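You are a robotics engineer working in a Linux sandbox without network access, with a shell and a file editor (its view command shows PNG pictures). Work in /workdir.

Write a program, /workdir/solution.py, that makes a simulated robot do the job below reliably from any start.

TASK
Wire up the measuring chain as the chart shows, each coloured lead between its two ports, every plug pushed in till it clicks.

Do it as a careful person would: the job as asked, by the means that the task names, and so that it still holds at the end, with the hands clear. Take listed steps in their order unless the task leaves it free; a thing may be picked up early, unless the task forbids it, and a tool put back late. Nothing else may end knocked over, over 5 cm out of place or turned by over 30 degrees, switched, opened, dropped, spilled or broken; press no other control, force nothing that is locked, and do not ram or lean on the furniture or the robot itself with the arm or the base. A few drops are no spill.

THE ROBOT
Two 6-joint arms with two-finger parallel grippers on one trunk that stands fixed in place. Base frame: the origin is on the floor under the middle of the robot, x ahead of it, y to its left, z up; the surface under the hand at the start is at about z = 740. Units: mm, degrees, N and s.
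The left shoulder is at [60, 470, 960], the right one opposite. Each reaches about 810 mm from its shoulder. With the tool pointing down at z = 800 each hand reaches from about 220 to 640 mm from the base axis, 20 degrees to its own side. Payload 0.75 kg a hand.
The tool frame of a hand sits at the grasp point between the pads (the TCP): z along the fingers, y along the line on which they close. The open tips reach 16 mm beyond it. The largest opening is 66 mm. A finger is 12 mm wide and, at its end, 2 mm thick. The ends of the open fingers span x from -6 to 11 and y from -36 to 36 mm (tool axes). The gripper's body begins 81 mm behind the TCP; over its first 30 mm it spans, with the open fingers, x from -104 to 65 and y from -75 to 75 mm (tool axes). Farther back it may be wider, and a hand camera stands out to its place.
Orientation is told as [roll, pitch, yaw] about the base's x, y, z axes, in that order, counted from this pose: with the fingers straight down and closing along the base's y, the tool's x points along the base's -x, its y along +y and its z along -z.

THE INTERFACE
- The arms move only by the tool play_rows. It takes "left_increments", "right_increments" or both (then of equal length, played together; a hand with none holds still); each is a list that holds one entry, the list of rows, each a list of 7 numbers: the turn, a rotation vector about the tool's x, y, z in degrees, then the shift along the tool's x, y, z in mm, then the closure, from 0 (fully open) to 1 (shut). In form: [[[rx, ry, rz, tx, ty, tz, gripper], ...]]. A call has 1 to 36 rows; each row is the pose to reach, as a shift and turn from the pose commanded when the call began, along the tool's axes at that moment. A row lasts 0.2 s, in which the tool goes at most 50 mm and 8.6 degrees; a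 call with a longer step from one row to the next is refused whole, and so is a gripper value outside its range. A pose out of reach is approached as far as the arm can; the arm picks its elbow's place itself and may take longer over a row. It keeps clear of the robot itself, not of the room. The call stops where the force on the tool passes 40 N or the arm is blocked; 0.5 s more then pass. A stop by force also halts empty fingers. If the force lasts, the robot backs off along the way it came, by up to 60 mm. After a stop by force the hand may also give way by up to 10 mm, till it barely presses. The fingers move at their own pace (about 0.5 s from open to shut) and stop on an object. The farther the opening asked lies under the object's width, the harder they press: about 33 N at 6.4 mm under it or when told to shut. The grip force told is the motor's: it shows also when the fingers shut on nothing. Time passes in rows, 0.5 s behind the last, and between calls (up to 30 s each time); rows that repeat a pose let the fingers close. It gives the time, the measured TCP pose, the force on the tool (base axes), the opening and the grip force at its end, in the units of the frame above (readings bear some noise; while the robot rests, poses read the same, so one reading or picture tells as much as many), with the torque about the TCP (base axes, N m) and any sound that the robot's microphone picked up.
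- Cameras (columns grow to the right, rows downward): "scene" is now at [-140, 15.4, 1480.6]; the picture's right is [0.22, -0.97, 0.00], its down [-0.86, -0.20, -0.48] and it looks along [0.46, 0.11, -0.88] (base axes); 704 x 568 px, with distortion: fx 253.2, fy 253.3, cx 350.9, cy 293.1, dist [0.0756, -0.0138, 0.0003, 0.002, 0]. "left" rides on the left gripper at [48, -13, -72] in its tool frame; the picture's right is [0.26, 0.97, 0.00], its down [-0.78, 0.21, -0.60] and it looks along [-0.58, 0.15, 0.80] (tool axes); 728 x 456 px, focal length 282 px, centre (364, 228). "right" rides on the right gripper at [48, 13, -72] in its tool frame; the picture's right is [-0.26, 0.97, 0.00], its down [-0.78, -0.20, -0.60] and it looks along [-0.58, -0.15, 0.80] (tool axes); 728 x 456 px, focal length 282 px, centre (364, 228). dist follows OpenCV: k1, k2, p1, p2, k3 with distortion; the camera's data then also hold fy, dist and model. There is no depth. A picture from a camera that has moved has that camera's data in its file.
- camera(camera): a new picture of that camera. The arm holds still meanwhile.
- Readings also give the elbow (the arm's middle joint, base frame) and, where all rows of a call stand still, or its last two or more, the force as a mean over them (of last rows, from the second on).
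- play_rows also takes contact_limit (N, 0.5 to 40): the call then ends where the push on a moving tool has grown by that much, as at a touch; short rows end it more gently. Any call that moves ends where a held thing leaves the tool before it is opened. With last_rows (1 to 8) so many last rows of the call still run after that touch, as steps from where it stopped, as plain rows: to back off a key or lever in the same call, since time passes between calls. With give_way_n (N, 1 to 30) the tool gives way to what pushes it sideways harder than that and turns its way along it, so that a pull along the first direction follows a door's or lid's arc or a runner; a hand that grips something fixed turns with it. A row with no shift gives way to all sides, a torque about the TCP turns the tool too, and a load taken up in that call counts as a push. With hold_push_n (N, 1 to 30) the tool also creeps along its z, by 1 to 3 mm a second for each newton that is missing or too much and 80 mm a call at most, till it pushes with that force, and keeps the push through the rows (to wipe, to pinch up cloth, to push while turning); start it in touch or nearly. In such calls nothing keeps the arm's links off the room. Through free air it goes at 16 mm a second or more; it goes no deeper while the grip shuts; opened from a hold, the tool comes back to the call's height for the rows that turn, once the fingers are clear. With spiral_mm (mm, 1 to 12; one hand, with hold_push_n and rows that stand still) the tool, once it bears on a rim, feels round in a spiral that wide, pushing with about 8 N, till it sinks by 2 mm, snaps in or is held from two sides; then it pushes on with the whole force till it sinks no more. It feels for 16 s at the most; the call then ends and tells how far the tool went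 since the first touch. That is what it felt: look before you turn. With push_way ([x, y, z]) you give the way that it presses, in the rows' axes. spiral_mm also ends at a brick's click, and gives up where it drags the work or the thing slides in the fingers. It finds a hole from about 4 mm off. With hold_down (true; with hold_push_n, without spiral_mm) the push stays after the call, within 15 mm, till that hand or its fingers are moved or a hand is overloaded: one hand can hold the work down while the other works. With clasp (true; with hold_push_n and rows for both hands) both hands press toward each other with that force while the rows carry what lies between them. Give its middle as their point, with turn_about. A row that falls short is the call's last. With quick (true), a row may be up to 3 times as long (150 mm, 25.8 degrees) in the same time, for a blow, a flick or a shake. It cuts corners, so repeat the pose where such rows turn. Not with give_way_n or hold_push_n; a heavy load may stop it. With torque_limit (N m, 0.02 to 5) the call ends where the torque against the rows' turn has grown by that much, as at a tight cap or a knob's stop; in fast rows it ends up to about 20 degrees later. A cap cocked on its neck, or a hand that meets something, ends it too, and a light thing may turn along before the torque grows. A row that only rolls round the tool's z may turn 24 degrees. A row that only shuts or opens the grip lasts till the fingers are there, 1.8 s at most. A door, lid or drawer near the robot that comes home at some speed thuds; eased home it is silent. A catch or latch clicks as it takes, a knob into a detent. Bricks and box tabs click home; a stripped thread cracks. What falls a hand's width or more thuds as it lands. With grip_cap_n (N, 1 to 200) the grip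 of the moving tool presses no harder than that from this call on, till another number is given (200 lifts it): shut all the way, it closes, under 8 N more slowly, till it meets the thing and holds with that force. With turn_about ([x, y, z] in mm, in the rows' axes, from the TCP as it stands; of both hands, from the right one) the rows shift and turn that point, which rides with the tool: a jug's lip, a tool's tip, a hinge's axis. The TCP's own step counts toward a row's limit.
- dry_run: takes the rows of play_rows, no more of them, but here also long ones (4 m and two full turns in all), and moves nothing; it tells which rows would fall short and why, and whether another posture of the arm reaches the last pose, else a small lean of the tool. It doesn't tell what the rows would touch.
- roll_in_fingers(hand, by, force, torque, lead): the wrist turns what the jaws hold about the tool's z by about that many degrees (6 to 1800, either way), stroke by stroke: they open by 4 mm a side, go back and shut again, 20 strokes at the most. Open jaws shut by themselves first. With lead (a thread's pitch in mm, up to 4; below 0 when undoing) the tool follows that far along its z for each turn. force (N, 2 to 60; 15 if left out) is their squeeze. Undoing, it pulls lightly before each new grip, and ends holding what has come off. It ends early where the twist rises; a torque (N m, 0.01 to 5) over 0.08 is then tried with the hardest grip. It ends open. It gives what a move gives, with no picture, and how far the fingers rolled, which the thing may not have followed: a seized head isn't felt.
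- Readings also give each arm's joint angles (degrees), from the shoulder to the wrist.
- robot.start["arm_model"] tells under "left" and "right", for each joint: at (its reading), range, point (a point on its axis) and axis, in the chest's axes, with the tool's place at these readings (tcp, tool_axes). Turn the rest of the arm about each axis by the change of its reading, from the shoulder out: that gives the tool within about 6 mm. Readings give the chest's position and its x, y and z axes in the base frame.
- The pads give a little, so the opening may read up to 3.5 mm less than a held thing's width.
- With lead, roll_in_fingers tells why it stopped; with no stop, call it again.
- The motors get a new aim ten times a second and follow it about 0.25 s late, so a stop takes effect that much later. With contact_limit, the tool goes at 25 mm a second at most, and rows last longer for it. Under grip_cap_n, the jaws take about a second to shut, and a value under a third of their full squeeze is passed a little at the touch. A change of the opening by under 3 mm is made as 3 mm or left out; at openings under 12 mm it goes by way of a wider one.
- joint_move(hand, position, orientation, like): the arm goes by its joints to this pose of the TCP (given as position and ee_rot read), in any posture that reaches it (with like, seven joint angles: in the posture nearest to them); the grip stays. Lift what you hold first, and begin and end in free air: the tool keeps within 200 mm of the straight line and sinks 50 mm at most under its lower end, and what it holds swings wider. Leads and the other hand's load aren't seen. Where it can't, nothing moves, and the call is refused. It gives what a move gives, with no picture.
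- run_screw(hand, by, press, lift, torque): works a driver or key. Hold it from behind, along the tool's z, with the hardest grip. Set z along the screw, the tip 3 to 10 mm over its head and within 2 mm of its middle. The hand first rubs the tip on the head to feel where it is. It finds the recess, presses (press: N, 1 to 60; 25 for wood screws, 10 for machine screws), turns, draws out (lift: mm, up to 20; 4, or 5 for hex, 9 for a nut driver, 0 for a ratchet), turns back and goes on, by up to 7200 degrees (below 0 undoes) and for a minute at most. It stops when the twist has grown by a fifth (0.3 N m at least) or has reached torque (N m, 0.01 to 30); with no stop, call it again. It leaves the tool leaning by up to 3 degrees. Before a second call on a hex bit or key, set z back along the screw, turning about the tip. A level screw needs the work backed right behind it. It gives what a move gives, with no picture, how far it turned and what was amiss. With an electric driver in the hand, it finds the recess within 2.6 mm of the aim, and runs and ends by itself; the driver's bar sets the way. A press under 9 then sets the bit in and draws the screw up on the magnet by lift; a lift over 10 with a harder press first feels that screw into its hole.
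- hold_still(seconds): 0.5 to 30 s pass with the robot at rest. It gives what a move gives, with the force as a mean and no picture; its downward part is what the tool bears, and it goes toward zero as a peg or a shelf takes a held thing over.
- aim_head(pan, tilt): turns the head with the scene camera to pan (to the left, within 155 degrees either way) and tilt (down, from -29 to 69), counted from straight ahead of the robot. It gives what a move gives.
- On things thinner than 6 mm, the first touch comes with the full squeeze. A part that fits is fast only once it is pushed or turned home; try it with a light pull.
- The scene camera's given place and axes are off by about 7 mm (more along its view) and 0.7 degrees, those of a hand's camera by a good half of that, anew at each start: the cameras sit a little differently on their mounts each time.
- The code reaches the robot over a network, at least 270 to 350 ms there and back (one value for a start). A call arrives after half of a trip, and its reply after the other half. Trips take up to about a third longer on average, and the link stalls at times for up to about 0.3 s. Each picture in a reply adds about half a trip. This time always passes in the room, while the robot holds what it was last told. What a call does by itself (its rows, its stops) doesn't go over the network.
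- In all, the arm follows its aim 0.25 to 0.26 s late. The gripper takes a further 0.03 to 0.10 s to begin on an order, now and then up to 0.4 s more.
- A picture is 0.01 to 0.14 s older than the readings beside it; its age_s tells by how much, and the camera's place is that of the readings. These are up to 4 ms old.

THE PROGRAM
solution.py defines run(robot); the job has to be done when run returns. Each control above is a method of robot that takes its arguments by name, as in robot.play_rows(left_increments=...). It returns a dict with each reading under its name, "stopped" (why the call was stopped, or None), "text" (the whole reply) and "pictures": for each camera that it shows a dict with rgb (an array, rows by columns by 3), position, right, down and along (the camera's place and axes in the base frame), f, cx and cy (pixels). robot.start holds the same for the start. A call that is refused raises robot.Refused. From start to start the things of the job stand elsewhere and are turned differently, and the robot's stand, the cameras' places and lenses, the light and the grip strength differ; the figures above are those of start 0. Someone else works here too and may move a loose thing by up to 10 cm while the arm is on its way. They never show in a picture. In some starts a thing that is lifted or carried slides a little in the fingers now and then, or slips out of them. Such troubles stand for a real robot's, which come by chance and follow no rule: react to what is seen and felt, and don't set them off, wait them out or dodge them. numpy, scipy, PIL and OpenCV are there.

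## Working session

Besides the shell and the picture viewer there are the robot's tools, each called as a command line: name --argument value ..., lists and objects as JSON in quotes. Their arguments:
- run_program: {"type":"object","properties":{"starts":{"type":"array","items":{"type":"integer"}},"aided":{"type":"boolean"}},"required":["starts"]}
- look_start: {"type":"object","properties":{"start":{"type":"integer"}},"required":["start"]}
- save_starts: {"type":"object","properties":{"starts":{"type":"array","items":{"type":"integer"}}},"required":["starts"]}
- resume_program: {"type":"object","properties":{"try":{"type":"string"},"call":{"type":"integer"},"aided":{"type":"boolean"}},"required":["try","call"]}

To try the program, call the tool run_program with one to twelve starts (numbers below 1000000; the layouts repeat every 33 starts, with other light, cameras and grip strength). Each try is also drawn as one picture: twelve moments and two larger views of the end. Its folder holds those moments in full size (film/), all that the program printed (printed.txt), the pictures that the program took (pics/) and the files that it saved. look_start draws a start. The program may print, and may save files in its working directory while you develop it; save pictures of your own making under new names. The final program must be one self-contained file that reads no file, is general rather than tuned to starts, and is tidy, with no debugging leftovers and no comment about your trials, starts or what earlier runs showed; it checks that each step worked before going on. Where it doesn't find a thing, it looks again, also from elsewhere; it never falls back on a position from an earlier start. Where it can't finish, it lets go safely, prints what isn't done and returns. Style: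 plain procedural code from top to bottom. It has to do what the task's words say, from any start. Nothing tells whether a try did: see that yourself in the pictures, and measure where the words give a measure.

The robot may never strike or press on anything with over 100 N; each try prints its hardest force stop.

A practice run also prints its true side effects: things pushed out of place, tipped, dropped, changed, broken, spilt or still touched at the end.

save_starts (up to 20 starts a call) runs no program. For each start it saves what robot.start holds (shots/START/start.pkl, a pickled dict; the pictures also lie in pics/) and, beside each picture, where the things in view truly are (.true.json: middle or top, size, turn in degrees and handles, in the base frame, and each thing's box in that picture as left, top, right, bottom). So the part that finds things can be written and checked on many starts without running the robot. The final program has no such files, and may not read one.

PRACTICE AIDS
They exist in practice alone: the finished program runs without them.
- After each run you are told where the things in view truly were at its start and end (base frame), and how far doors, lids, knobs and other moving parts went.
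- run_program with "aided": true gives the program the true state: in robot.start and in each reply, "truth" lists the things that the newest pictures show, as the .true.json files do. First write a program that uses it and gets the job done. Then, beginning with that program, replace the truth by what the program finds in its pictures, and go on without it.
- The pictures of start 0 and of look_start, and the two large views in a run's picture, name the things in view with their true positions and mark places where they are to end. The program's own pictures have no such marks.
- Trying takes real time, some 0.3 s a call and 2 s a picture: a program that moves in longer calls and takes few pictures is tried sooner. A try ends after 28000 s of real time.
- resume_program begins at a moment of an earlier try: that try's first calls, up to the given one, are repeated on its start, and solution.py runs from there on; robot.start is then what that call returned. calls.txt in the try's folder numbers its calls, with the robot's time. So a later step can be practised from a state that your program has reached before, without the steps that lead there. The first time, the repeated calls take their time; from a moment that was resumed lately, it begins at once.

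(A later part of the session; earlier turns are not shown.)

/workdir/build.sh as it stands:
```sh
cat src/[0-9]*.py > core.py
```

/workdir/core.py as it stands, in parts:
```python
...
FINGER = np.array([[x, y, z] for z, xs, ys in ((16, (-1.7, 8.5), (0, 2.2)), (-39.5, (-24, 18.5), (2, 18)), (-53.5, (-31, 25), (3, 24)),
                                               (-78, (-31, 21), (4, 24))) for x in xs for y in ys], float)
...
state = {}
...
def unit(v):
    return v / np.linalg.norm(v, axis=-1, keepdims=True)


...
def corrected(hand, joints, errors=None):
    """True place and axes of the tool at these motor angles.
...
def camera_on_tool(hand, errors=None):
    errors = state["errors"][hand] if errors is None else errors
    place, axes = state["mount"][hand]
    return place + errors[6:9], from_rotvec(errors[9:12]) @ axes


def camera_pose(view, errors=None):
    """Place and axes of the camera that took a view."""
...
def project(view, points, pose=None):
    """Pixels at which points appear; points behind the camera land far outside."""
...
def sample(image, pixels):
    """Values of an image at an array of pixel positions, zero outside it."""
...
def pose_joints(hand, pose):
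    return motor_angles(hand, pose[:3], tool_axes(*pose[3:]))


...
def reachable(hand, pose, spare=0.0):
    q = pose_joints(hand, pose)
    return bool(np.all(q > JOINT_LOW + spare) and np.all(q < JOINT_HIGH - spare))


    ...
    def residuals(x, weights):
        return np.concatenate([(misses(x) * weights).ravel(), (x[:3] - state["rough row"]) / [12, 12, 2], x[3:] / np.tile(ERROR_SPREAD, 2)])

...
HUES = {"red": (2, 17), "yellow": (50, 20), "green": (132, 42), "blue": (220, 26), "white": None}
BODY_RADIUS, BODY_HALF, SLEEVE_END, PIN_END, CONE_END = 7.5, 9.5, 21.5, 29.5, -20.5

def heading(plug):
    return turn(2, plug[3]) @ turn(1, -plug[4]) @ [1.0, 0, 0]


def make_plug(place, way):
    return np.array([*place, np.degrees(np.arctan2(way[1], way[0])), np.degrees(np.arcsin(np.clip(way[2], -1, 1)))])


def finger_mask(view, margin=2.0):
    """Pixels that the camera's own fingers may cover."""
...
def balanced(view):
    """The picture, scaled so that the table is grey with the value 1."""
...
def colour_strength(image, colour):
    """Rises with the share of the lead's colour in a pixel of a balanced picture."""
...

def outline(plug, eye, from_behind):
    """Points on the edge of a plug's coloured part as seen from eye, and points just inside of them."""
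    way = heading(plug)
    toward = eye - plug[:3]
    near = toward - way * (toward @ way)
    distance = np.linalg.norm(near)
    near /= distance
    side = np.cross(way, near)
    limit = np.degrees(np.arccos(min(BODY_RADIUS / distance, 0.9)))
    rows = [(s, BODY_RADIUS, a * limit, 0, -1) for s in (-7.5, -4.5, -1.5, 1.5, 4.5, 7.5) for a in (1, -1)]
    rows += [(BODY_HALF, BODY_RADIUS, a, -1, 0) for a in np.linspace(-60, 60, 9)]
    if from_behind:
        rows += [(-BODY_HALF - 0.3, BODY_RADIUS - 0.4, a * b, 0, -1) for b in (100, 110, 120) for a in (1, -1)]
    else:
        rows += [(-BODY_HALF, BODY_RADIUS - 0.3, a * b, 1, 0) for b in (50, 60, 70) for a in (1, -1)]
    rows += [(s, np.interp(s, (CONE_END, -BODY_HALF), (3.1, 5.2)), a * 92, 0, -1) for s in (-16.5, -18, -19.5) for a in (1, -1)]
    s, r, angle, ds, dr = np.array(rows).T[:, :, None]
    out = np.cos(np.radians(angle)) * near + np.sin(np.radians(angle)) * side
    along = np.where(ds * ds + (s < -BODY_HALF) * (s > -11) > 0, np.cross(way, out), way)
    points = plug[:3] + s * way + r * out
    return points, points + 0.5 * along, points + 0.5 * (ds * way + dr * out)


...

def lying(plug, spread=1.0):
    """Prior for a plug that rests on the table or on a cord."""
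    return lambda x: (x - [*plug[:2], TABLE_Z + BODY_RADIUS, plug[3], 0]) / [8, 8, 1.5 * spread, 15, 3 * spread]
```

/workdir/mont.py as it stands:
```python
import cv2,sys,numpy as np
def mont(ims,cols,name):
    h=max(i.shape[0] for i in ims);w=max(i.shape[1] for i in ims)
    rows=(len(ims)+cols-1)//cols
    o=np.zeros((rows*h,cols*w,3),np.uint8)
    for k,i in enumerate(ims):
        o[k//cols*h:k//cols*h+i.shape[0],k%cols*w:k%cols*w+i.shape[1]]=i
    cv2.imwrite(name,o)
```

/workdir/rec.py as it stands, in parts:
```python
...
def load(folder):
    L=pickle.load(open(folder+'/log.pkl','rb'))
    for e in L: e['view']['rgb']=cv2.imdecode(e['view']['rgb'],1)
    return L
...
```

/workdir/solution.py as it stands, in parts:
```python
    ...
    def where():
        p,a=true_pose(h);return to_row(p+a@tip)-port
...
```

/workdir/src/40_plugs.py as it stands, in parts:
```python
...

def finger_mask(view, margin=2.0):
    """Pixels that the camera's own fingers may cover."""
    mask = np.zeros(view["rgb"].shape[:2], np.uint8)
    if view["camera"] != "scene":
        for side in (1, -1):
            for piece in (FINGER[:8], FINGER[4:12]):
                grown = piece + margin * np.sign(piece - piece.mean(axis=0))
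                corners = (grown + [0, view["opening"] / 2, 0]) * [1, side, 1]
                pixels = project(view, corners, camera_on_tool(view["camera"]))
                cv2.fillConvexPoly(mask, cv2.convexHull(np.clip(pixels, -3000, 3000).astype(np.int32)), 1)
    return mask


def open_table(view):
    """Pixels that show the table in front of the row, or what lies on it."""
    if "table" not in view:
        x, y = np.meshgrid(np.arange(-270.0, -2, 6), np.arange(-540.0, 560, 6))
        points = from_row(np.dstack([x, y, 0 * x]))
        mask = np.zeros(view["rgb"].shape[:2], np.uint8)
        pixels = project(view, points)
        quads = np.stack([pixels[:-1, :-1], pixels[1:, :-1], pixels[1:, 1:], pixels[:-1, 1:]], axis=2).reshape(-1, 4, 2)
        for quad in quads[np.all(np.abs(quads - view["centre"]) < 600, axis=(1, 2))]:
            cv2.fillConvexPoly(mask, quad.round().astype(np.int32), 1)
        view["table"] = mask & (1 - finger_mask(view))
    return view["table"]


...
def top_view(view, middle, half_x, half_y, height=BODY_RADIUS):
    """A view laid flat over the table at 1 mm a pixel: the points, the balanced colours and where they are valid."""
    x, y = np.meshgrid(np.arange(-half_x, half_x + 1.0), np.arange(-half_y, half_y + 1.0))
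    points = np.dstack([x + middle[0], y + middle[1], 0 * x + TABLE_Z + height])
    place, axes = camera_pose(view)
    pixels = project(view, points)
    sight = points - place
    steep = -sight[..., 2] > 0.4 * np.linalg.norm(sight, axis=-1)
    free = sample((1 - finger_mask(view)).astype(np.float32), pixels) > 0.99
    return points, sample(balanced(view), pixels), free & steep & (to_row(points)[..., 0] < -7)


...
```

```bash
cd /workdir; ls runs/012_start0 runs/015_start0 runs/007_start0 v; cat t7.py t8.py; cat runs/015_start0/calls.txt | head -100 | cut -c1-150
```

```text
runs/007_start0:
calls.txt
film
film.png
log.pkl
pics
printed.txt
solution.py
state.pkl

runs/012_start0:
calls.txt
film
film.png
log.pkl
pics
printed.txt
solution.py
state.pkl

runs/015_start0:
calls.txt
film
film.png
log.pkl
moves.pkl
pics
printed.txt
solution.py
state.pkl

v:
a.png
a0.png
a1.png
a2.png
b.png
m.png
ortho0.png
ortho19.png
ortho32.png
import pickle
from core import *
np.set_printoptions(suppress=True,linewidth=190,precision=2)
def jac(h,q):
    p,a=forward(h,q)
    return np.array([(forward(h,q+np.eye(6)[i]*1e-3)[0]-p)/1000/np.radians(1e-3) for i in range(6)]).T
M=[m for m in pickle.load(open('runs/014_start0/moves.pkl','rb')) if not m['stop']]
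h='left';D=[];T=[]
for m in M:
    J=jac(h,m['q']);F=np.array(m['reply']['left_mean force']);D.append(m['aim']-m['q']);T.append(-J.T@F)
    print(m['tag'],m['q'].round(0),D[-1],T[-1],m['q']-(inverse(h,m['goal'][:3]-m['errors'][12:],tool_axes(*m['goal'][3:]))-m['errors'][:6]) if m['tag']=='free' else '')
D=np.radians(D);T=np.array(T);P=np.array([m['tag']=='press' for m in M])
for i in range(5):
    c=np.polyfit(T[P,i],D[P,i],1);print(i,1/c[0],np.degrees(c[1]),np.degrees(np.std(np.polyval(c,T[P,i])-D[P,i])))
import rec
from core import *
from mont import mont
np.set_printoptions(suppress=True,linewidth=190,precision=2)
L=rec.load('runs/012_start0');state.update(L[17]['state'])
vs=[L[k]['view'] for k in(14,15,16,17)]
def circles(P): return ((9.5,P[0]),(-P[1],P[2]),(-P[1],P[3]),(-P[4],P[5]),(P[6],P[7]))
def pts(p,P,eye):
    way=heading(p);t=eye-p[:3];near=unit(t-way*(t@way));side=np.cross(way,near);D=t@near
    R=[];behind=t@way<-20
    def sil(s0,r0,s1,r1,ss):
        k=(r1-r0)/(s1-s0);ang=np.degrees(np.arccos((r0+k*(t@way-s0))/D))
        return [(s,r0+k*(s-s0),a*ang,0,1) for s in ss for a in(1,-1)]
    R+=sil(9.5,P[0],-P[1],P[2],(-7,-4,-1,2,5,8))+sil(-P[1],P[3],-P[4],P[5],(-15.5,-17,-18.5))
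    R+=[(9.5,P[0],a,1,1) for a in np.linspace(-60,60,9)]
    if behind: R+=[(-P[1],P[2],a*b,1,1) for b in(100,108,116,124) for a in(1,-1)]+[(-P[1],P[2],a,1,0) for a in np.linspace(-60,60,7)]+[(P[6],P[7],a,1,0) for a in np.linspace(-60,60,9)]
    s,r,an,arc,col=np.array(R).T[:,:,None];out=np.cos(np.radians(an))*near+np.sin(np.radians(an))*side
    X=p[:3]+s*way+r*out
    return X,X+.3*np.where(arc>0,np.cross(way,out),way),col[:,0]
def match(v,p,P,reach):
    X,A,col=pts(p,P,camera_pose(v)[0]);a,b=project(v,X),project(v,A);n=unit(b-a)[:,::-1]*[1,-1];st=np.arange(-reach-1,reach+1.01,.25)
    pr=sum(sample(v['rgb'].astype(np.float32),a[:,None]+st[:,None]*n[:,None]+k*n[:,None,::-1]*[1,-1]) for k in(-1,0,1))/3
    pr=cv2.GaussianBlur(pr,(0,1),2);d=pr[:,8:]-pr[:,:-8];ch=pr[...,2]-pr[...,0]
    g=np.where(col[:,None]>0,np.abs(ch[:,8:]-ch[:,:-8]),np.linalg.norm(d,axis=2))
    return n,(n*a).sum(1)+st[4:-4][g.argmax(1)],g.max(1)>6
x=np.array([281,95,747.3,93.5,7.5,9.5,6.8,5.2,20.5,3.4,21.5,7.3]);x0=x.copy()
un=lambda x:(np.r_[x[:4],0],x[4:])
for reach in(5,4,3,2,2):
    M=[match(v,*un(x),reach) for v in vs]
    f=lambda x:np.concatenate([((project(v,pts(*un(x),camera_pose(v)[0])[0])*n).sum(1)-o)*w for v,(n,o,w) in zip(vs,M)]+[(x-x0)/[9,9,.2,9,1,.5,1,1,.1,1,2,1]*.5])
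    r=least_squares(f,x,loss='soft_l1',f_scale=.5);x=r.x;print(x,np.median(np.abs(r.fun)))
p,P=un(x);ims=[];Z=7
def draw(v,p):
    c=project(v,p[None,:3])[0].round().astype(int);im=(255*(v['rgb'][...,::-1]/255.)**0.7).astype(np.uint8)
    im=cv2.resize(cv2.getRectSubPix(im,(71,101),tuple(map(float,c))),None,fx=Z,fy=Z,interpolation=cv2.INTER_CUBIC)
    w=heading(p);a=unit(np.cross(w,UP));b=np.cross(w,a);t=np.linspace(0,6.283,40)[:,None]
    for s,r in circles(P)+((29.5,2.5),):
        for q in project(v,p[:3]+s*w+r*(np.cos(t)*a+np.sin(t)*b)): cv2.circle(im,tuple(((q-c+[35,50]+.5)*Z-.5).round().astype(int)),1,(0,255,255),-1)
    ims.append(im[::-1,::-1].copy())
for v in vs[1:]: draw(v,p)
mont(ims,3,'v/a.png')
1 3.4 s play_rows
2 6.9 s play_rows
3 8.4 s aim_head
4 8.9 s camera
5 15.4 s play_rows
6 15.8 s camera
7 19.3 s play_rows
8 19.7 s camera
9 22.6 s play_rows
10 23.0 s camera
11 28.5 s play_rows
12 28.9 s camera
13 32.2 s play_rows
14 32.6 s camera
15 36.8 s play_rows
16 37.3 s camera
17 41.7 s play_rows
18 42.1 s camera
19 46.1 s play_rows
20 46.5 s camera
21 50.2 s play_rows
22 50.6 s camera
23 54.2 s play_rows
24 54.7 s camera
25 58.6 s play_rows
26 59.1 s camera
27 66.2 s play_rows
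28 66.6 s camera
29 72.6 s play_rows
30 73.0 s camera
31 77.7 s play_rows
32 81.3 s play_rows
33 81.8 s camera
34 87.7 s play_rows
35 88.1 s camera
36 90.5 s play_rows
37 92.0 s play_rows
38 93.5 s play_rows
39 95.1 s play_rows
40 95.5 s camera
41 97.9 s play_rows
42 98.4 s camera
43 100.2 s play_rows
44 100.6 s camera
45 102.8 s play_rows
46 103.2 s camera
47 108.0 s play_rows
48 108.4 s camera
49 111.0 s play_rows
50 112.5 s play_rows
51 114.0 s play_rows
52 115.5 s play_rows
53 115.8 s camera
54 120.2 s play_rows
55 123.9 s play_rows
56 127.7 s play_rows
57 132.6 s play_rows
58 137.5 s play_rows
59 140.7 s play_rows
60 143.8 s play_rows
61 148.3 s play_rows
62 148.7 s camera
63 153.5 s play_rows
64 153.9 s camera
65 158.8 s play_rows
66 159.2 s camera
67 164.0 s play_rows
68 164.4 s camera
69 169.1 s play_rows
70 169.5 s camera
71 174.2 s play_rows
72 174.7 s camera
73 179.7 s play_rows
74 180.1 s camera
75 184.8 s play_rows
76 185.3 s camera
77 189.9 s play_rows
78 190.3 s camera
79 195.0 s play_rows
80 196.9 s play_rows
81 197.4 s camera
82 199.5 s play_rows
83 199.9 s camera
84 202.0 s play_rows
85 202.4 s camera
86 204.5 s play_rows
87 204.9 s camera
88 206.5 s play_rows
89 206.9 s camera
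90 209.8 s play_rows
91 211.2 s play_rows
92 211.7 s camera
93 213.8 s play_rows
94 214.1 s camera
95 216.7 s play_rows
96 217.1 s camera
```

View /workdir/start0/pics/000_scene.png

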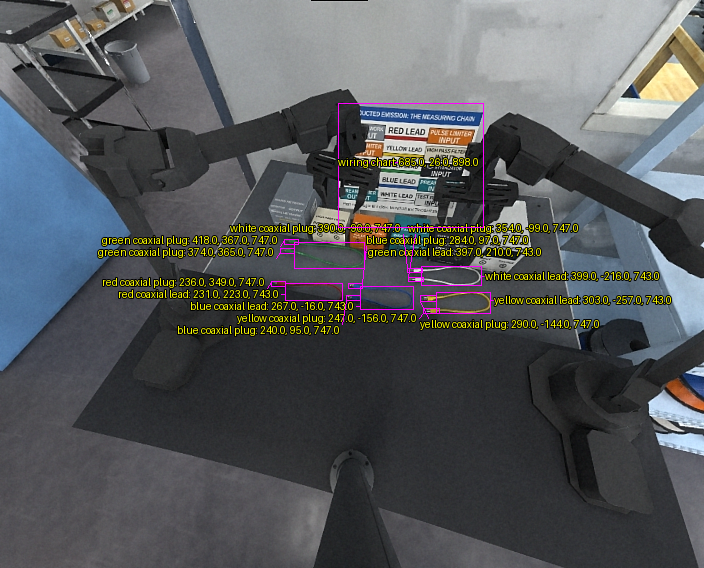

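```bash
cd /workdir; cat > t9.py <<'E'
import rec
from core import *
from mont import mont
np.set_printoptions(suppress=True,linewidth=190,precision=2)
for f in('012','015'):
    L=rec.load('runs/%s_start0'%f)
    for i,e in enumerate(L):
        v=e['view']
        if v['camera']!='scene' and i>12: print(f,i,e['call'],e['tag'],v['opening'],e['state']['goal']['left'])
L=rec.load('runs/012_start0')
ims=[(255*(L[k]['view']['rgb'][...,::-1]/255.)**0.7).astype(np.uint8) for k in (14,17,18,len(L)-1)]
mont(ims,2,'v/a.png')
E
python3 t9.py; cat runs/012_start0/solution.py
```

```text
012 13 30 None 65.9 [373.86 464.32 880.     0.59  30.     0.  ]
012 14 33 over 65.9 [ 291.56  118.37 1000.      0.62    0.      0.  ]
012 15 35 pre 28.1 [281.15  89.71 803.78  92.95  32.     0.  ]
012 16 40 pre 28.1 [281.15  91.16 771.61  94.06  32.     0.  ]
012 17 42 pre 28.1 [281.15  91.16 756.61  94.06  32.     0.  ]
012 18 44 pre 13.3 [281.15  91.16 756.61  94.06  32.     0.  ]
012 19 46 held 13.3 [281.15  91.16 796.61  94.06  32.     0.  ]
012 20 48 held 13.3 [358.4  -14.7  791.77   0.62  32.     0.  ]
012 21 53 held 13.3 [393.4  -14.32 791.77   0.62  32.     0.  ]
012 22 55 held 13.3 [402.4  -14.22 791.77   0.62  32.     0.  ]
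012 23 58 held 13.3 [408.4  -14.16 791.77   0.62  32.     0.  ]
012 24 61 held 13.3 [414.4  -14.09 791.77   0.62  32.     0.  ]
012 25 64 held 13.7 [420.4  -14.03 791.77   0.62  32.     0.  ]
012 26 67 held 13.7 [426.4  -13.96 791.77   0.62  32.     0.  ]
012 27 70 held 13.7 [432.4  -13.9  791.77   0.62  32.     0.  ]
012 28 73 held 13.7 [438.4  -13.83 791.77   0.62  32.     0.  ]
012 29 76 held 14.0 [444.4  -13.77 791.77   0.62  32.     0.  ]
012 30 79 held 13.7 [450.4  -13.71 791.77   0.62  32.     0.  ]
012 31 80 held 13.7 [450.4  -13.71 791.77   0.62  32.     0.  ]
012 32 83 held 27.7 [419.76 -14.49 773.83   0.86  28.51   2.33]
012 33 85 held 27.7 [388.4  -14.38 831.77   0.62  32.     0.  ]
012 34 87 held 27.7 [372.35  45.45 810.   -39.38  30.     0.  ]
015 13 36 None 13.7 [416.46 -13.37 790.68   0.11  32.37   0.19]
015 14 39 None 26.5 [416.46 -13.37 790.68   0.11  32.37   0.19]
015 15 41 None 26.5 [385.   -14.11 842.3    0.62  32.     0.  ]
015 16 43 None 26.5 [332.58  24.02 890.     0.62   0.     0.  ]
import sys; sys.path.insert(0,'/workdir')
import core,rec
from core import *
def grip_offset(lean):
    a=tool_axes(0,lean);tip=FINGER[:4]@a.T
    return np.array([tip[:,0].mean()-0.5,0,tip[:,2].min()+6.3])
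def hold_pose(plug,lean,roll=0):
    off=turn(2,plug[3])@turn(0,roll)@grip_offset(lean)
    return np.array([*(plug[:3]-off),plug[3],lean,roll])
def extra():
    return [l for l in state['reply']['text'].split('\n') if not l.startswith(('right_','left_','chest','head','time','left joints','right joints'))]
def run(robot):
    robot,last,save=rec.install(vars(core),robot)
    begin(robot)
    for h in HANDS: move(h,parking_pose(h))
    print(find_instruments(),state['row'])
    h='left';col='blue'
    print(survey(h),state['row'],state['errors'][h],state['reply']['time'])
    last['tag']='over'
    move(h,survey_pose(h,150,120,260,0,0,0),route=joint_path);v=core.look(h)
    P=[]
    for sc,p in spot_plugs(v,col,from_row([-150,0,0]),150,560):
        q,ql=fit_plug([v],col,p,lying(p))
        if sc>.85 and ql>.85:P.append(q)
    print(P)
    plug=max(P,key=lambda p:p[0]);L=32
    g=hold_pose(plug,L);g[0]-=0
    last['tag']='pre'
    up=np.array([0,0,1.,0,0,0]);back=np.array([-1,0,0.,0,0,0])
    print(clearance(h,pose_joints(h,g),28),pose_joints(h,g));assert clearance(h,pose_joints(h,g),28)>3 and reachable(h,g)
    move(h,g+160*up,g+45*up,closure=1-28/66,route=joint_path);v=core.look(h)
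    plug,ql=fit_plug([v],col,plug,lying(plug));print(plug,ql)
    g=hold_pose(plug,L)
    print(settle(h,g+15*up,step=10),present_pose(h)-g);v=core.look(h)
    print(fit_plug([v],col,plug,lying(plug)))
    assert np.linalg.norm(present_pose(h)-g)<25
    print(move(h,g,step=4),present_pose(h)-g,state['reply']['left_force']);v=core.look(h)
    print(fit_plug([v],col,plug,lying(plug)))
    set_grip(h,0);print(state['reply']['left_width'],state['reply']['left_gripper_force']);v=core.look(h)
    plug,ql=fit_plug([v],col,plug,lying(plug));print(plug,ql,present_pose(h)-g)
    if state['reply']['left_width']<8: save();return
    p,a=true_pose(h);inh=(a.T@(plug[:3]-p),a.T@heading(plug));print('in hand',inh)
    def refit():
        v=core.look(h);p,a=true_pose(h)
        pl=make_plug(p+a@inh[0],a@inh[1]);q,ql=fit_plug([v],col,pl,lambda x:(x-pl)/[2,2,2,5,5])
        print('  refit',a.T@(q[:3]-p),a.T@heading(q),round(ql,2),state['reply'][h+'_width'],'tip',to_row(q[:3]+PIN_END*heading(q)));return v
    last['tag']='held'
    move(h,g+40*up,step=15);refit()
    port=PORTS[6]
    def at(d): # pin tip d before the face
        return hold_pose(make_plug(from_row(port-[PIN_END+d,0,0]),turn(2,state['row'][2])[:,0]),L)
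    print(move(h,g+70*up,at(50)+30*up,at(50)),present_pose(h)-at(50));v=refit()
    print(settle(h,at(15),step=8),present_pose(h)-at(15));v=refit()
    print('ring',find_rings(v,port,15,15,3.0),port)
    for d in range(6,-50,-3):
        st=move(h,at(d),step=3)
        r=state['reply'];print(d,st,present_pose(h)-at(0),r[h+'_force'],r[h+'_width'])
        if d%6==0: refit()
        if st or np.linalg.norm(r[h+'_force'])>33:break
    refit()
    move(h,present_pose(h));set_grip(h,28);core.look(h)
    move(h,at(20)+40*up);core.look(h)
    move(h,row_pose(-70,port[1]+60,70,-40,30),route=joint_path);core.look(h)
    core.look('scene')
    save()
    print('.'*3000)
```

View /workdir/v/a.png

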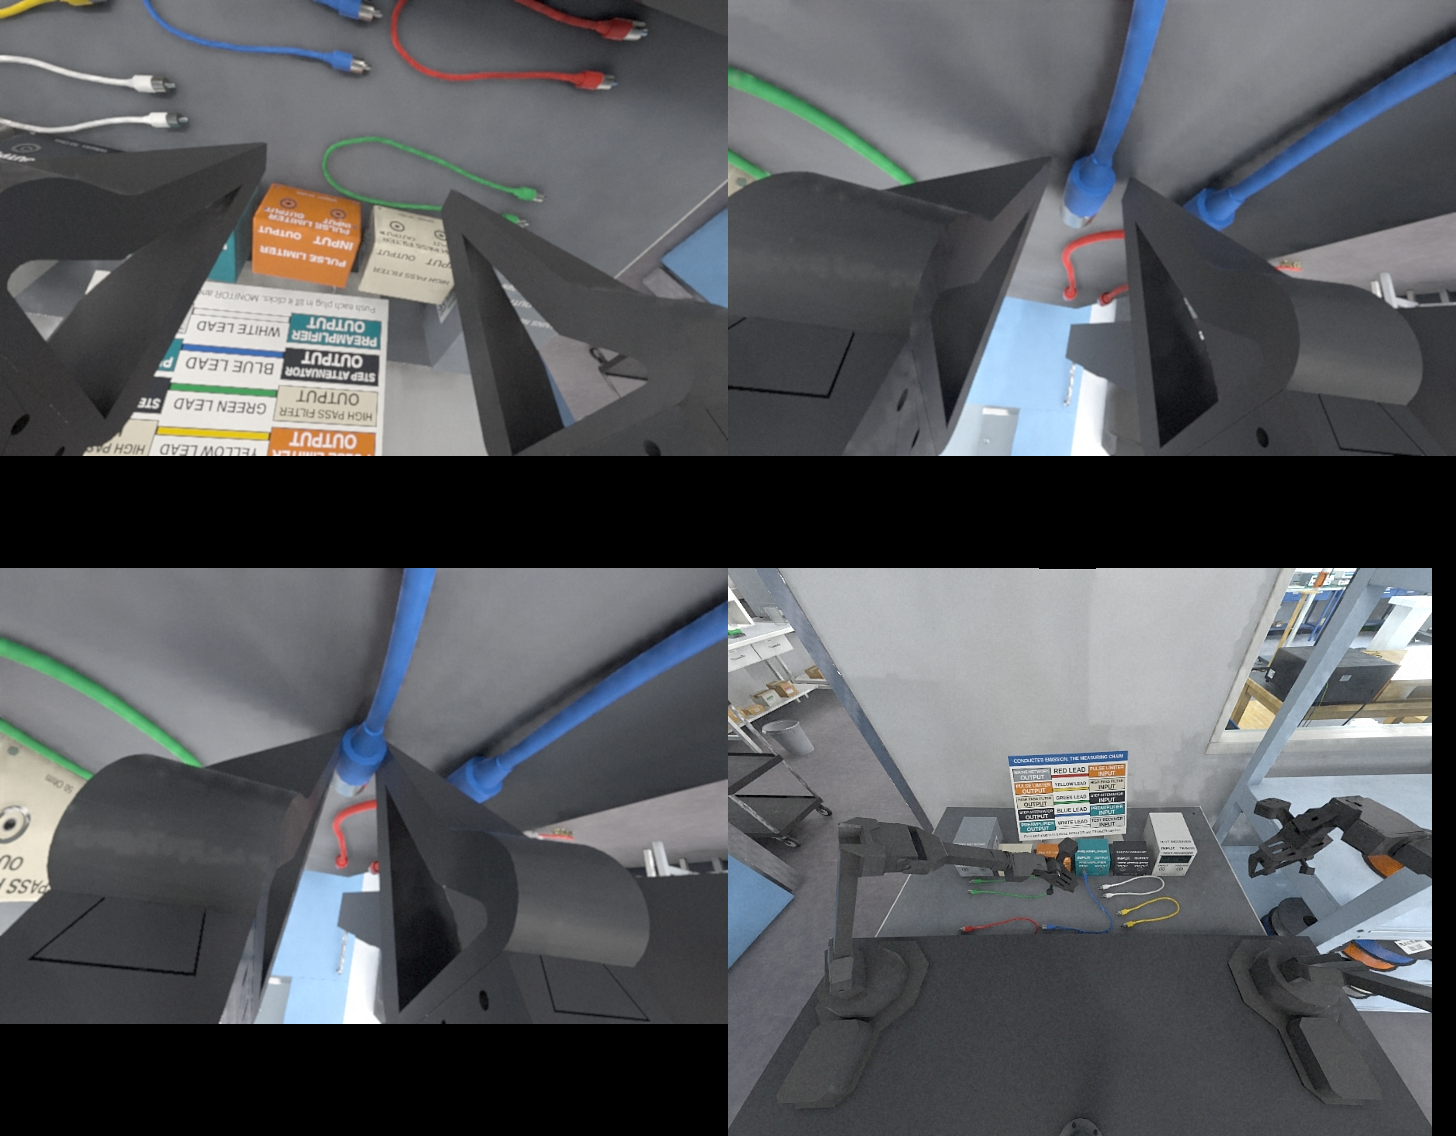

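```bash
cd /workdir; python3 - <<'E'
s=open('src/40_plugs.py').read()
s=s.replace("BODY_RADIUS, BODY_HALF, SLEEVE_END, PIN_END, CONE_END = 7.5, 9.5, 21.5, 29.5, -20.5","BODY_RADIUS, BODY_HALF, SLEEVE_END, PIN_END, CONE_END = 7.4, 8.7, 21.2, 29.2, -18.4")
a=s.index("def outline(");b=s.index("def lying(")
new='''def outline_rows(from_behind):
    """The edges that a plug shows: place along it, radius, angle round it, whether an arc, whether a colour ends there."""
    rows = [(s, BODY_RADIUS, side * 86, 0, 1) for s in (-7, -4.2, -1.4, 1.4, 4.2, 7) for side in (1, -1)]
    rows += [(BODY_HALF, BODY_RADIUS, angle, 1, 1) for angle in np.linspace(-60, 60, 9)]
    rows += [(s, np.interp(s, (CONE_END, -BODY_HALF), (3.3, 5.3)), side * 100, 0, 1) for s in (-15.5, -17) for side in (1, -1)]
    if from_behind:
        rows += [(-BODY_HALF, BODY_RADIUS, side * angle, 1, 1) for angle in (98, 107, 116) for side in (1, -1)]
        rows += [(s, BODY_RADIUS, angle, 1, 0) for s in (-BODY_HALF, SLEEVE_END) for angle in np.linspace(-54, 54, 7)]
    else:
        rows += [(-BODY_HALF, BODY_RADIUS, side * angle, 1, 1) for angle in (55, 70) for side in (1, -1)]
    return np.array(rows).T[:, :, None]


def outline(plug, eye, rows):
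    """Points on these edges as seen from eye, and points a little further along the edges."""
    way = heading(plug)
    near = unit(eye - plug[:3] - way * ((eye - plug[:3]) @ way))
    s, radius, angle, arc, _ = rows
    out = np.cos(np.radians(angle)) * near + np.sin(np.radians(angle)) * np.cross(way, near)
    points = plug[:3] + s * way + radius * out
    return points, points + 0.3 * np.where(arc > 0, np.cross(way, out), way)


def edge_matches(view, colour, plug, rows, reach):
    """Where the picture shows the outline's edges: normals, offsets along these, which were found, which are in sight."""
    pose = camera_pose(view)
    pixels, ahead = (project(view, points, pose) for points in outline(plug, pose[0], rows))
    tangents = unit(ahead - pixels)
    normals = tangents[:, ::-1] * [1, -1]
    inner = project(view, plug[:3] + np.where(rows[3] > 0, 0, rows[0]) * heading(plug), pose)
    normals *= np.sign(np.sum(normals * (pixels - inner), axis=1, keepdims=True))
    span = max(reach * view["f"] / np.linalg.norm(pose[0] - plug[:3]), 1.5)
    steps = np.arange(-span - 3, span + 3.01, 0.25)
    lines = pixels[:, None] + steps[:, None] * normals[:, None]
    colours = sum(sample(balanced(view), lines + k * tangents[:, None]) for k in (-1, 0, 1)) / 3
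    profile = cv2.GaussianBlur(colour_strength(colours, colour), (0, 1), 2.5)
    shades = cv2.GaussianBlur(np.log(colours + 0.2), (0, 1), 2.5)
    coloured = rows[4] > 0
    fall = np.where(coloured, profile[:, :-8] - profile[:, 8:], np.linalg.norm(shades[:, :-8] - shades[:, 8:], axis=2))[:, 8:-8]
    best = np.argmax(fall * (1 - 0.4 * (steps[12:-12] / span) ** 2), axis=1)
    index = np.arange(len(best))
    inside, outside = profile[index, best + 2], profile[index, best + 22]
    clear = np.where(coloured[:, 0], inside - outside > 0.3 * inside + 0.08, (fall[index, best] > 0.08) & (reach < 2.5))
    clear &= (best > 0) & (best < fall.shape[1] - 1)
    in_sight = sample(1 - finger_mask(view, 0.0).astype(np.float32), pixels - normals) > 0.5
    return normals, np.sum(normals * pixels, axis=1) + steps[best + 12], clear & in_sight, in_sight


def fit_plug(view, colour, plug, prior, reaches=(3.5, 2.0, 1.2, 0.8)):
    """Refine a plug by its outline; prior gives further residuals. Returns it with the share of its coloured edges that fit."""
    pose = camera_pose(view)
    rows = outline_rows(unit(plug[:3] - pose[0]) @ heading(plug) > 0.5)

    def misses(x):
        return np.sum(project(view, outline(x, pose[0], rows)[0], pose) * normals, axis=1) - offsets

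    for reach in reaches:
        normals, offsets, found, in_sight = edge_matches(view, colour, plug, rows, reach)
        weights = found * 1.0
        for _ in range(2):
            plug = least_squares(lambda x: np.concatenate([misses(x) * weights / 0.7, prior(x)]), plug, method="lm", max_nfev=20).x
            weights = found / np.sqrt(1 + (misses(plug) / max(0.7, 0.6 * reach)) ** 2)
    coloured = rows[4, :, 0] > 0
    return plug, float(np.sum(found & coloured & (np.abs(misses(plug)) < 1.3)) / max(np.sum(in_sight & coloured), 15))


'''
s=s[:a]+new+s[b:]
open('src/40_plugs.py','w').write(s)
E
sh build.sh; cat > viz.py <<'E'
from core import *
def draw(v,p,Z=5,g=0.7,W=71,H=101,col=None):
    c=project(v,p[None,:3])[0].round().astype(int);im=(255*(v['rgb'][...,::-1]/255.)**g).astype(np.uint8)
    im=cv2.resize(cv2.getRectSubPix(im,(W,H),tuple(map(float,c))),None,fx=Z,fy=Z,interpolation=cv2.INTER_CUBIC)
    e=camera_pose(v)[0];rows=outline_rows(unit(p[:3]-e)@heading(p)>.5);P=project(v,outline(p,e,rows)[0])
    F,S=edge_matches(v,col,p,rows,.8)[2:] if col else (np.ones(len(P)),)*2
    for q,f,s in zip(P,F,S): cv2.circle(im,tuple(((q-c+[W//2,H//2]+.5)*Z-.5).round().astype(int)),2,(0,255,0) if f else (255,0,255) if s else (0,0,0),-1)
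    return im[::-1,::-1].copy()
E
cat > t9.py <<'E'
import rec,time
from viz import *
from mont import mont
np.set_printoptions(suppress=True,linewidth=190,precision=2)
L=rec.load('runs/012_start0');state.update(L[17]['state']);ims=[]
p=np.array([281,95,747.3,93.5,0]);h='left'
for k in(14,15,16,17,18):
    v=L[k]['view'];t=time.time();p,s=fit_plug(v,'blue',p,lying(p));print(k,p,s,time.time()-t)
    if k>16: ims.append(draw(v,p,col='blue'))
P,A=corrected(h,v['joints']);inh=(A.T@(p[:3]-P),A.T@heading(p));print(inh)
for k in range(19,28):
    v=L[k]['view'];P,A=corrected(h,v['joints']);pl=make_plug(P+A@inh[0],A@inh[1])
    q,s=fit_plug(v,'blue',pl,lambda x:(x-pl)/[2,2,2,5,5]);w=A.T@heading(q)
    print(k,A.T@(q[:3]-P),np.degrees([np.arcsin(w[1]),np.arctan2(w[2],-w[0])]),A.T@(q[:3]+PIN_END*heading(q)-P),round(s,2))
    if k in(19,21): ims.append(draw(v,q,col='blue'))
mont(ims,4,'v/a.png')
E
python3 t9.py
```

```text
14 [280.69  95.06 747.61  92.91  -0.8 ] 1.0 0.06437468528747559
15 [280.94  95.46 745.68  93.82   1.57] 1.0 0.04701113700866699
16 [281.13  95.9  745.94  93.24  -0.13] 1.0 0.04770374298095703
17 [280.92  96.13 745.75  93.11   1.15] 0.967741935483871 0.04700732231140137
18 [280.19  95.14 746.21  93.28   0.09] 0.9375 0.045744895935058594
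(array([ 1.25,  0.  , 12.53]), array([-0.85, -0.01,  0.53]))
19 [ 0.21  0.3  14.13] [ 0.04 31.58] [-24.67   0.32  29.42] 0.94
20 [ 0.32 -0.21 14.14] [-1.   31.98] [-24.45  -0.72  29.6 ] 0.94
21 [ 0.68 -0.07 13.46] [-0.41 31.54] [-24.21  -0.28  28.73] 1.0
22 [ 2.49 -0.24 10.36] [-0.52 32.98] [-22.    -0.5   26.26] 0.87
23 [ 2.45 -0.29 10.51] [-0.76 32.57] [-22.16  -0.67  26.23] 0.93
24 [ 1.98 -0.12 11.12] [ 0.12 32.25] [-22.72  -0.06  26.7 ] 0.87
25 [ 2.52 -0.31  8.82] [ 0.68 29.66] [-22.85   0.04  23.27] 0.93
26 [ 1.68 -0.17 10.5 ] [ 1.45 21.6 ] [-25.46   0.57  21.24] 1.0
27 [ 1.65 -0.29 10.01] [ 2.33 22.29] [-25.34   0.9   21.07] 0.93
```

View /workdir/v/a.png

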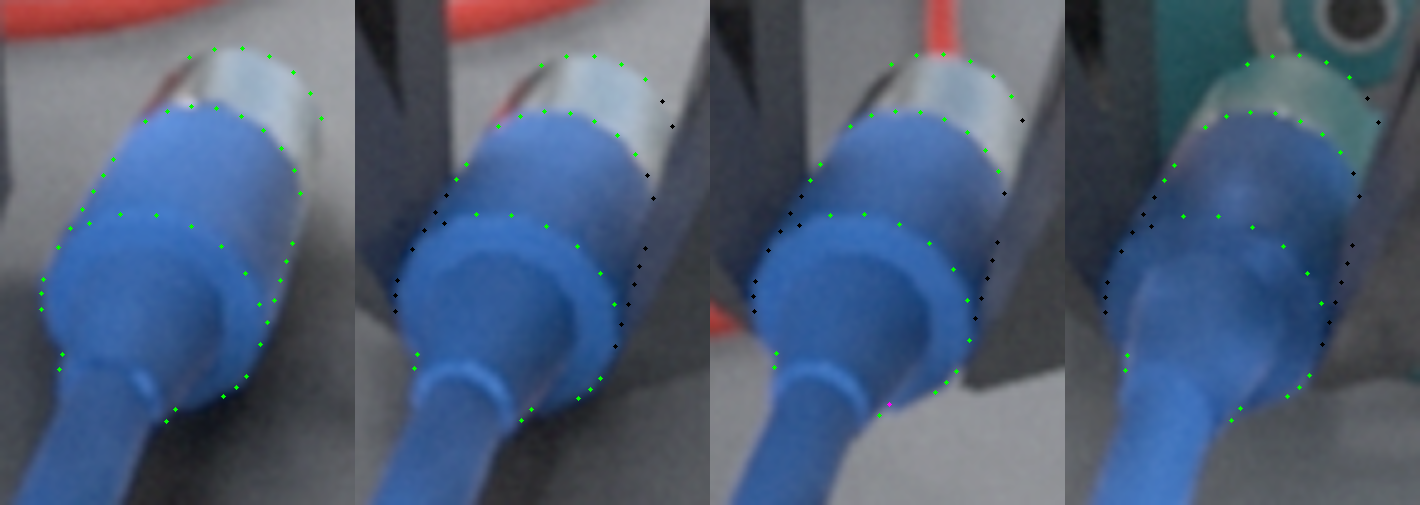

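```bash
cd /workdir; python3 - <<'E'
s=open('src/40_plugs.py').read()
s=s.replace('''def finger_mask(view, margin=2.0):
    """Pixels that the camera's own fingers may cover."""
    mask = np.zeros(view["rgb"].shape[:2], np.uint8)
    if view["camera"] != "scene":
        for side in (1, -1):
            for piece in (FINGER[:8], FINGER[4:12]):
                grown = piece + margin * np.sign(piece - piece.mean(axis=0))
                corners = (grown + [0, view["opening"] / 2, 0]) * [1, side, 1]
                pixels = project(view, corners, camera_on_tool(view["camera"]))
                cv2.fillConvexPoly(mask, cv2.convexHull(np.clip(pixels, -3000, 3000).astype(np.int32)), 1)
    return mask
''','''def past_fingers(view, margin=2.0, sides=(1, -1)):
    """1 for the pixels that the camera's own fingers leave free."""
    mask = np.ones(view["rgb"].shape[:2], np.float32)
    for side in sides:
        for piece in (FINGER[:8], FINGER[4:12]):
            grown = piece + margin * np.sign(piece - piece.mean(axis=0))
            corners = (grown + [0, view["opening"] / 2, 0]) * [1, side, 1]
            pixels = project(view, corners, camera_on_tool(view["camera"]))
            cv2.fillConvexPoly(mask, cv2.convexHull(np.clip(pixels, -3000, 3000).astype(np.int32)), 0)
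    return mask
''')
s=s.replace('''        view["table"] = mask & (1 - finger_mask(view))''','''        view["table"] = mask * past_fingers(view)''')
s=s.replace('''sample((1 - finger_mask(view)).astype(np.float32), pixels) > 0.99''','''sample(past_fingers(view), pixels) > 0.99''')
s=s.replace('''    in_sight = sample(1 - finger_mask(view, 0.0).astype(np.float32), pixels - normals) > 0.5
''','''    place, axes = corrected(view["camera"], view["joints"])
    across = np.array([pose[0] - place, plug[:3] - place]) @ axes[:, 1]
    sides = [side for side in (1, -1) if np.max(side * across + [0, BODY_RADIUS]) > view["opening"] / 2 + 3]
    in_sight = sample(past_fingers(view, 0.0, sides), pixels - normals) > 0.5
''')
open('src/40_plugs.py','w').write(s)
E
sh build.sh; python3 t9.py
```

```text
14 [280.69  95.06 747.61  92.91  -0.8 ] 1.0 0.055376291275024414
15 [280.94  95.46 745.68  93.82   1.57] 1.0 0.04649639129638672
16 [281.13  95.9  745.94  93.24  -0.13] 1.0 0.04886364936828613
17 [280.92  96.13 745.75  93.11   1.15] 0.967741935483871 0.04942464828491211
18 [280.18  95.08 746.22  93.31   0.08] 0.9583333333333334 0.048952579498291016
(array([ 1.29,  0.01, 12.49]), array([-0.85, -0.01,  0.53]))
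19 [ 0.6   0.27 13.53] [-0.   31.79] [-24.22   0.27  28.92] 0.96
20 [ 0.93 -0.03 13.35] [-0.86 31.37] [-23.99  -0.47  28.55] 0.91
21 [ 1.22 -0.03 12.44] [-0.06 32.26] [-23.47  -0.06  28.02] 0.96
22 [ 1.89 -0.19 11.35] [-0.4  32.57] [-22.72  -0.39  27.07] 0.96
23 [ 1.91 -0.24 11.33] [-0.76 32.25] [-22.78  -0.63  26.92] 0.91
24 [ 1.74 -0.11 11.51] [ 0.75 31.96] [-23.03   0.28  26.96] 0.96
25 [ 1.62 -0.21 10.29] [ 1.04 29.01] [-23.91   0.32  24.45] 0.83
26 [ 2.12 -0.21  9.81] [ 1.79 21.91] [-24.95   0.71  20.7 ] 1.0
27 [ 2.38 -0.37  9.08] [ 2.26 22.28] [-24.62   0.78  20.14] 1.0
```

```bash
cd /workdir; cat > t10.py <<'E'
import rec,sys
from core import *
np.set_printoptions(suppress=True,linewidth=190,precision=2)
L=rec.load('runs/012_start0');state.update(L[17]['state']);h='left';state['errors'][h]=np.zeros(15)
v0=dict(L[14]['view']);v0['opening']=66
free=past_fingers(v0,3);free[:4]=0;free[:,:4]=0;free[:,-4:]=0;free[-4:]=0
cv2.imwrite('v/b.png',(free*255).astype(np.uint8))
xs=np.arange(-290,5,10.);ys=np.arange(-50,600,10.)
def cover(P,rx):
    X,Y=np.meshgrid(xs+rx,ys);pts=np.dstack([X,Y,0*X+747]);best=np.full(X.shape,4.);M=[]
    for d,y,z,yaw,lean,roll in P:
        pose=np.array([rx-d,y,z,yaw,lean,roll])
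        if not reachable(h,pose,8): return best
        v=dict(v0,joints=pose_joints(h,pose));c,a=camera_pose(v);px=project(v,pts)
        ok=(sample(free,px)>.99).astype(np.uint8);ok=cv2.erode(ok,np.ones((5,5)),borderType=cv2.BORDER_REPLICATE)
        J=np.stack([np.gradient(px,axis=0),np.gradient(px,axis=1)],-1)/10;g=1/np.maximum(np.linalg.svd(J,compute_uv=False)[...,1],.1)
        st=(c[2]-747)/np.linalg.norm(pts-c,axis=2)
        best=np.minimum(best,np.where(ok>0,g/st**.7,4))
    return best[3:-2,2:-2]
def cost(P): return np.mean([np.mean(cover(P,rx)**4) for rx in(440,550)])**.25
rng=np.random.default_rng(0)
for N in(2,3):
    P=np.array([[200,200,1000,0,0,0],[200,330,1000,0,15,0],[150,100,1000,0,0,0]][:N],float);c=cost(P)
    for it in range(1500):
        Q=P+rng.normal(size=P.shape)*[25,25,15,8,6,6]*(rng.random(P.shape)<.3)*(1-it/1800);Q[:,2]=np.clip(Q[:,2],930,1100);Q[:,5]=np.clip(Q[:,5],-20,20);Q[:,3]=np.clip(Q[:,3],-40,40)
        k=cost(Q)
        if k<c:P,c=Q,k
    print(N,c,P.round(),cover(P,500).max(),[pose_joints(h,np.r_[500-p[0],p[1:]]).round() for p in P])
E
time python3 t10.py
```

```text
2 1.7121774248361523 [[ 188.  126. 1100.  -20.   -8.   -6.]
 [ 197.  309. 1037.   -4.   -5.   -9.]] 2.5963662842039357 [array([-49.,  29.,  48., -10., 107., -32.]), array([-27.,  -1.,  97., -10.,  85., -21.])]
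3 1.38182509975755 [[ 222.  243. 1058.  -15.   -2.   -4.]
 [ 111.  413. 1021.    4.   -3.    6.]
 [ 155.   70.  979.  -20.    2.   -4.]] 2.3659843874773245 [array([-43.,   3.,  89.,  -5.,  88., -28.]), array([-13.,  10.,  88.,   5.,  87., -17.]), array([-53.,  36.,  60.,  -3.,  80., -33.])]
real	0m23.049s
user	0m23.159s
sys	0m0.076s
```

```bash
cd /workdir; cat runs/015_start0/solution.py; grep -v '^\.\.\.' runs/015_start0/printed.txt | cut -c1-220 | head -70
```

```text
import sys; sys.path.insert(0,'/workdir')
import core,rec
from core import *
K=np.array([77,288,284,50,110,30.])
def jac(h,q,pt):
    f=lambda q:(lambda pa:pa[0]+pa[1]@pt)(corrected(h,q))
    return np.array([(f(q+np.eye(6)[i]*1e-3)-f(q))/1000/np.radians(1e-3) for i in range(6)]).T
def run(robot):
    robot,last,save=rec.install(vars(core),robot)
    rec.resume(vars(core),robot,'012_start0',53)
    h='left';L=32
    a0=tool_axes(0,L);tip=a0.T@(np.array([3.5+29.5,0,-11.9]))
    X=turn(2,state['row'][2])[:,0];port=PORTS[6]+[0,.3,.4]
    def at(d,y=0,z=0):
        a=tool_axes(state['row'][2],L);return np.array([*(from_row(port+[-d,y,z])-a@tip),state['row'][2],L,0])
    def where():
        p,a=true_pose(h);return to_row(p+a@tip)-port
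    def truth():
        core.look(h);return [(t['centre'],t['tilt']) for t in last['truth'] if t['name']=='blue coaxial plug' and t['centre'][0]>250]
    def go(qs,rest=2): return core.play(h,[forward(h,q) for q in qs]+[forward(h,qs[-1])]*rest)
    sg=np.sign(pose_joints(h,at(0))-pose_joints(h,at(20)));lag=np.where(sg>0,LAG_RISING,LAG_FALLING);print(pose_joints(h,at(0))-pose_joints(h,at(20)))
    def run_in(d,y,z,n):
        a=inverse(h,*state['aim'][h]);b=pose_joints(h,at(28,y,z))-lag;c=pose_joints(h,at(24,y,z))+lag;e=pose_joints(h,at(d,y,z))+lag
        return list(np.linspace(a,b,6)[1:])+[b]+list(np.linspace(c,e,n))
    for n in(6,6,6,12,12,3,3):
        go(run_in(4,0,0,n));e=pose_joints(h,at(4))-read_joints(h);print('dry',n,where(),e,state['reply'][h+'_force'])
        if n==6: lag=lag+0.8*e
    for y,z in((0,0),(1.5,0),(-1.5,0),(0,1.5),(0,-1.5),(3,0),(-3,0),(0,3),(0,-3)):
        qs=run_in(-3,y,z,7);dq=np.degrees(jac(h,qs[-1],tip).T@X/K)
        go(qs+[qs[-1]+dq*f for f in(2,4)],3);print(y,z,where(),state['reply'][h+'_mean force'],truth())
    qs=run_in(-3,0,0,7);go(qs+[qs[-1]+dq*f for f in(2,4)],3)
    for f in(8,12,16,20,24,28):
        st=go([qs[-1]+dq*g for g in(f-2,f)],3);print(f,where(),present_pose(h)[3:],state['reply'][h+'_force'],state['reply'][h+'_width'],truth())
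        if st or state['reply'].get('heard'):break
    go(list(np.linspace(inverse(h,*state['aim'][h]),read_joints(h),6)));print(where(),state['reply'][h+'_force'])
    set_grip(h,26);print(where(),truth())
    state['goal'][h]=present_pose(h);move(h,at(25,0,50));truth()
    move(h,row_pose(-110,0,150,0,0),route=joint_path);truth()
    save()
    print('.'*3000)
[ 1.93  1.74 -3.52 -0.89  0.41  3.01]
dry 6 [-3.75  1.14 -1.31] [-0.09 -0.24  0.36  0.36 -0.47 -0.48] [-6.7, 9.7, 2.2]
dry 6 [-3.7   0.96 -1.01] [ 0.05 -0.11 -0.13 -0.45  0.02  0.77] [-4.9, 8.1, 0.7]
dry 6 [-3.87 -0.06  0.  ] [-0.02 -0.06  0.15  0.12 -0.12 -0.19] [-4.4, 9.7, 2.0]
dry 12 [-4.83 -0.41  0.48] [ 0.14  0.06 -0.09 -0.21 -0.02  0.27] [-6.9, 11.5, 1.7]
dry 12 [-4.29  0.27  0.62] [-0.04  0.17 -0.14  0.21  0.04 -0.06] [-5.3, 10.4, 1.6]
dry 3 [-3.44 -0.17  1.19] [-0.03  0.    0.23  0.05 -0.23 -0.22] [-3.1, 6.0, 2.2]
dry 3 [-3.33  0.62 -0.1 ] [-0.05 -0.07  0.1  -0.05 -0.14  0.08] [-5.0, 9.3, 1.0]
0 0 [ 0.07 -1.14 -0.69] [-11.84, 10.48, 2.27] [([422.0, -20.0, 782.0], 90)]
1.5 0 [-0.18 -0.48 -0.34] [-8.63, 4.81, 1.99] [([422.0, -19.0, 783.0], 91)]
-1.5 0 [-0.85 -1.89 -1.  ] [-11.77, 11.68, 3.34] [([421.0, -21.0, 783.0], 91)]
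0 1.5 [-1.52 -1.54  0.77] [-10.94, 8.84, 2.34] [([420.0, -21.0, 784.0], 91)]
0 -1.5 [-0.46 -1.35 -1.8 ] [-10.19, 8.64, 2.48] [([421.0, -20.0, 782.0], 91)]
3 0 [-0.61  1.02 -0.61] [-10.28, 9.28, 0.91] [([421.0, -18.0, 783.0], 91)]
-3 0 [-1.59 -3.79 -1.54] [-9.4, 4.89, 3.61] [([420.0, -23.0, 782.0], 91)]
0 3 [-1.44 -2.33  2.38] [-10.56, 8.95, 2.51] [([420.0, -21.0, 786.0], 91)]
0 -3 [-0.41 -1.29 -2.74] [-9.98, 7.0, 3.35] [([421.0, -20.0, 781.0], 91)]
8 [ 1.17  0.28 -1.84] [ 0.49 31.78  0.37] [-14.6, 10.1, 0.6] 13.3 [([423.0, -19.0, 782.0], 92)]
12 [ 2.93  0.39 -2.71] [ 0.51 31.89  0.12] [-11.6, -2.3, 0.3] 13.3 [([425.0, -19.0, 781.0], 92)]
16 [ 3.84  0.8  -2.55] [ 0.32 31.97  0.31] [-15.2, -1.2, -0.5] 13.3 [([425.0, -19.0, 781.0], 92)]
20 [ 4.35  1.09 -2.66] [ 0.27 31.96  0.41] [-23.8, 7.7, -1.3] 13.7 [([426.0, -19.0, 781.0], 92)]
   # 35 play_rows ['heard: snap', 'stopped in row 3 (left hand): the arm was blocked; the commanded pose is now the measured one']
24 [ 6.55  0.14 -1.41] [ 0.11 32.37  0.19] [1.5, -3.1, 0.1] 13.7 [([428.0, -19.0, 782.0], 91)]
[ 6.55  0.14 -1.51] [3.0, -5.0, -0.1]
[ 5.28  1.71 -2.47] [([428.0, -19.0, 781.0], 91)]
```

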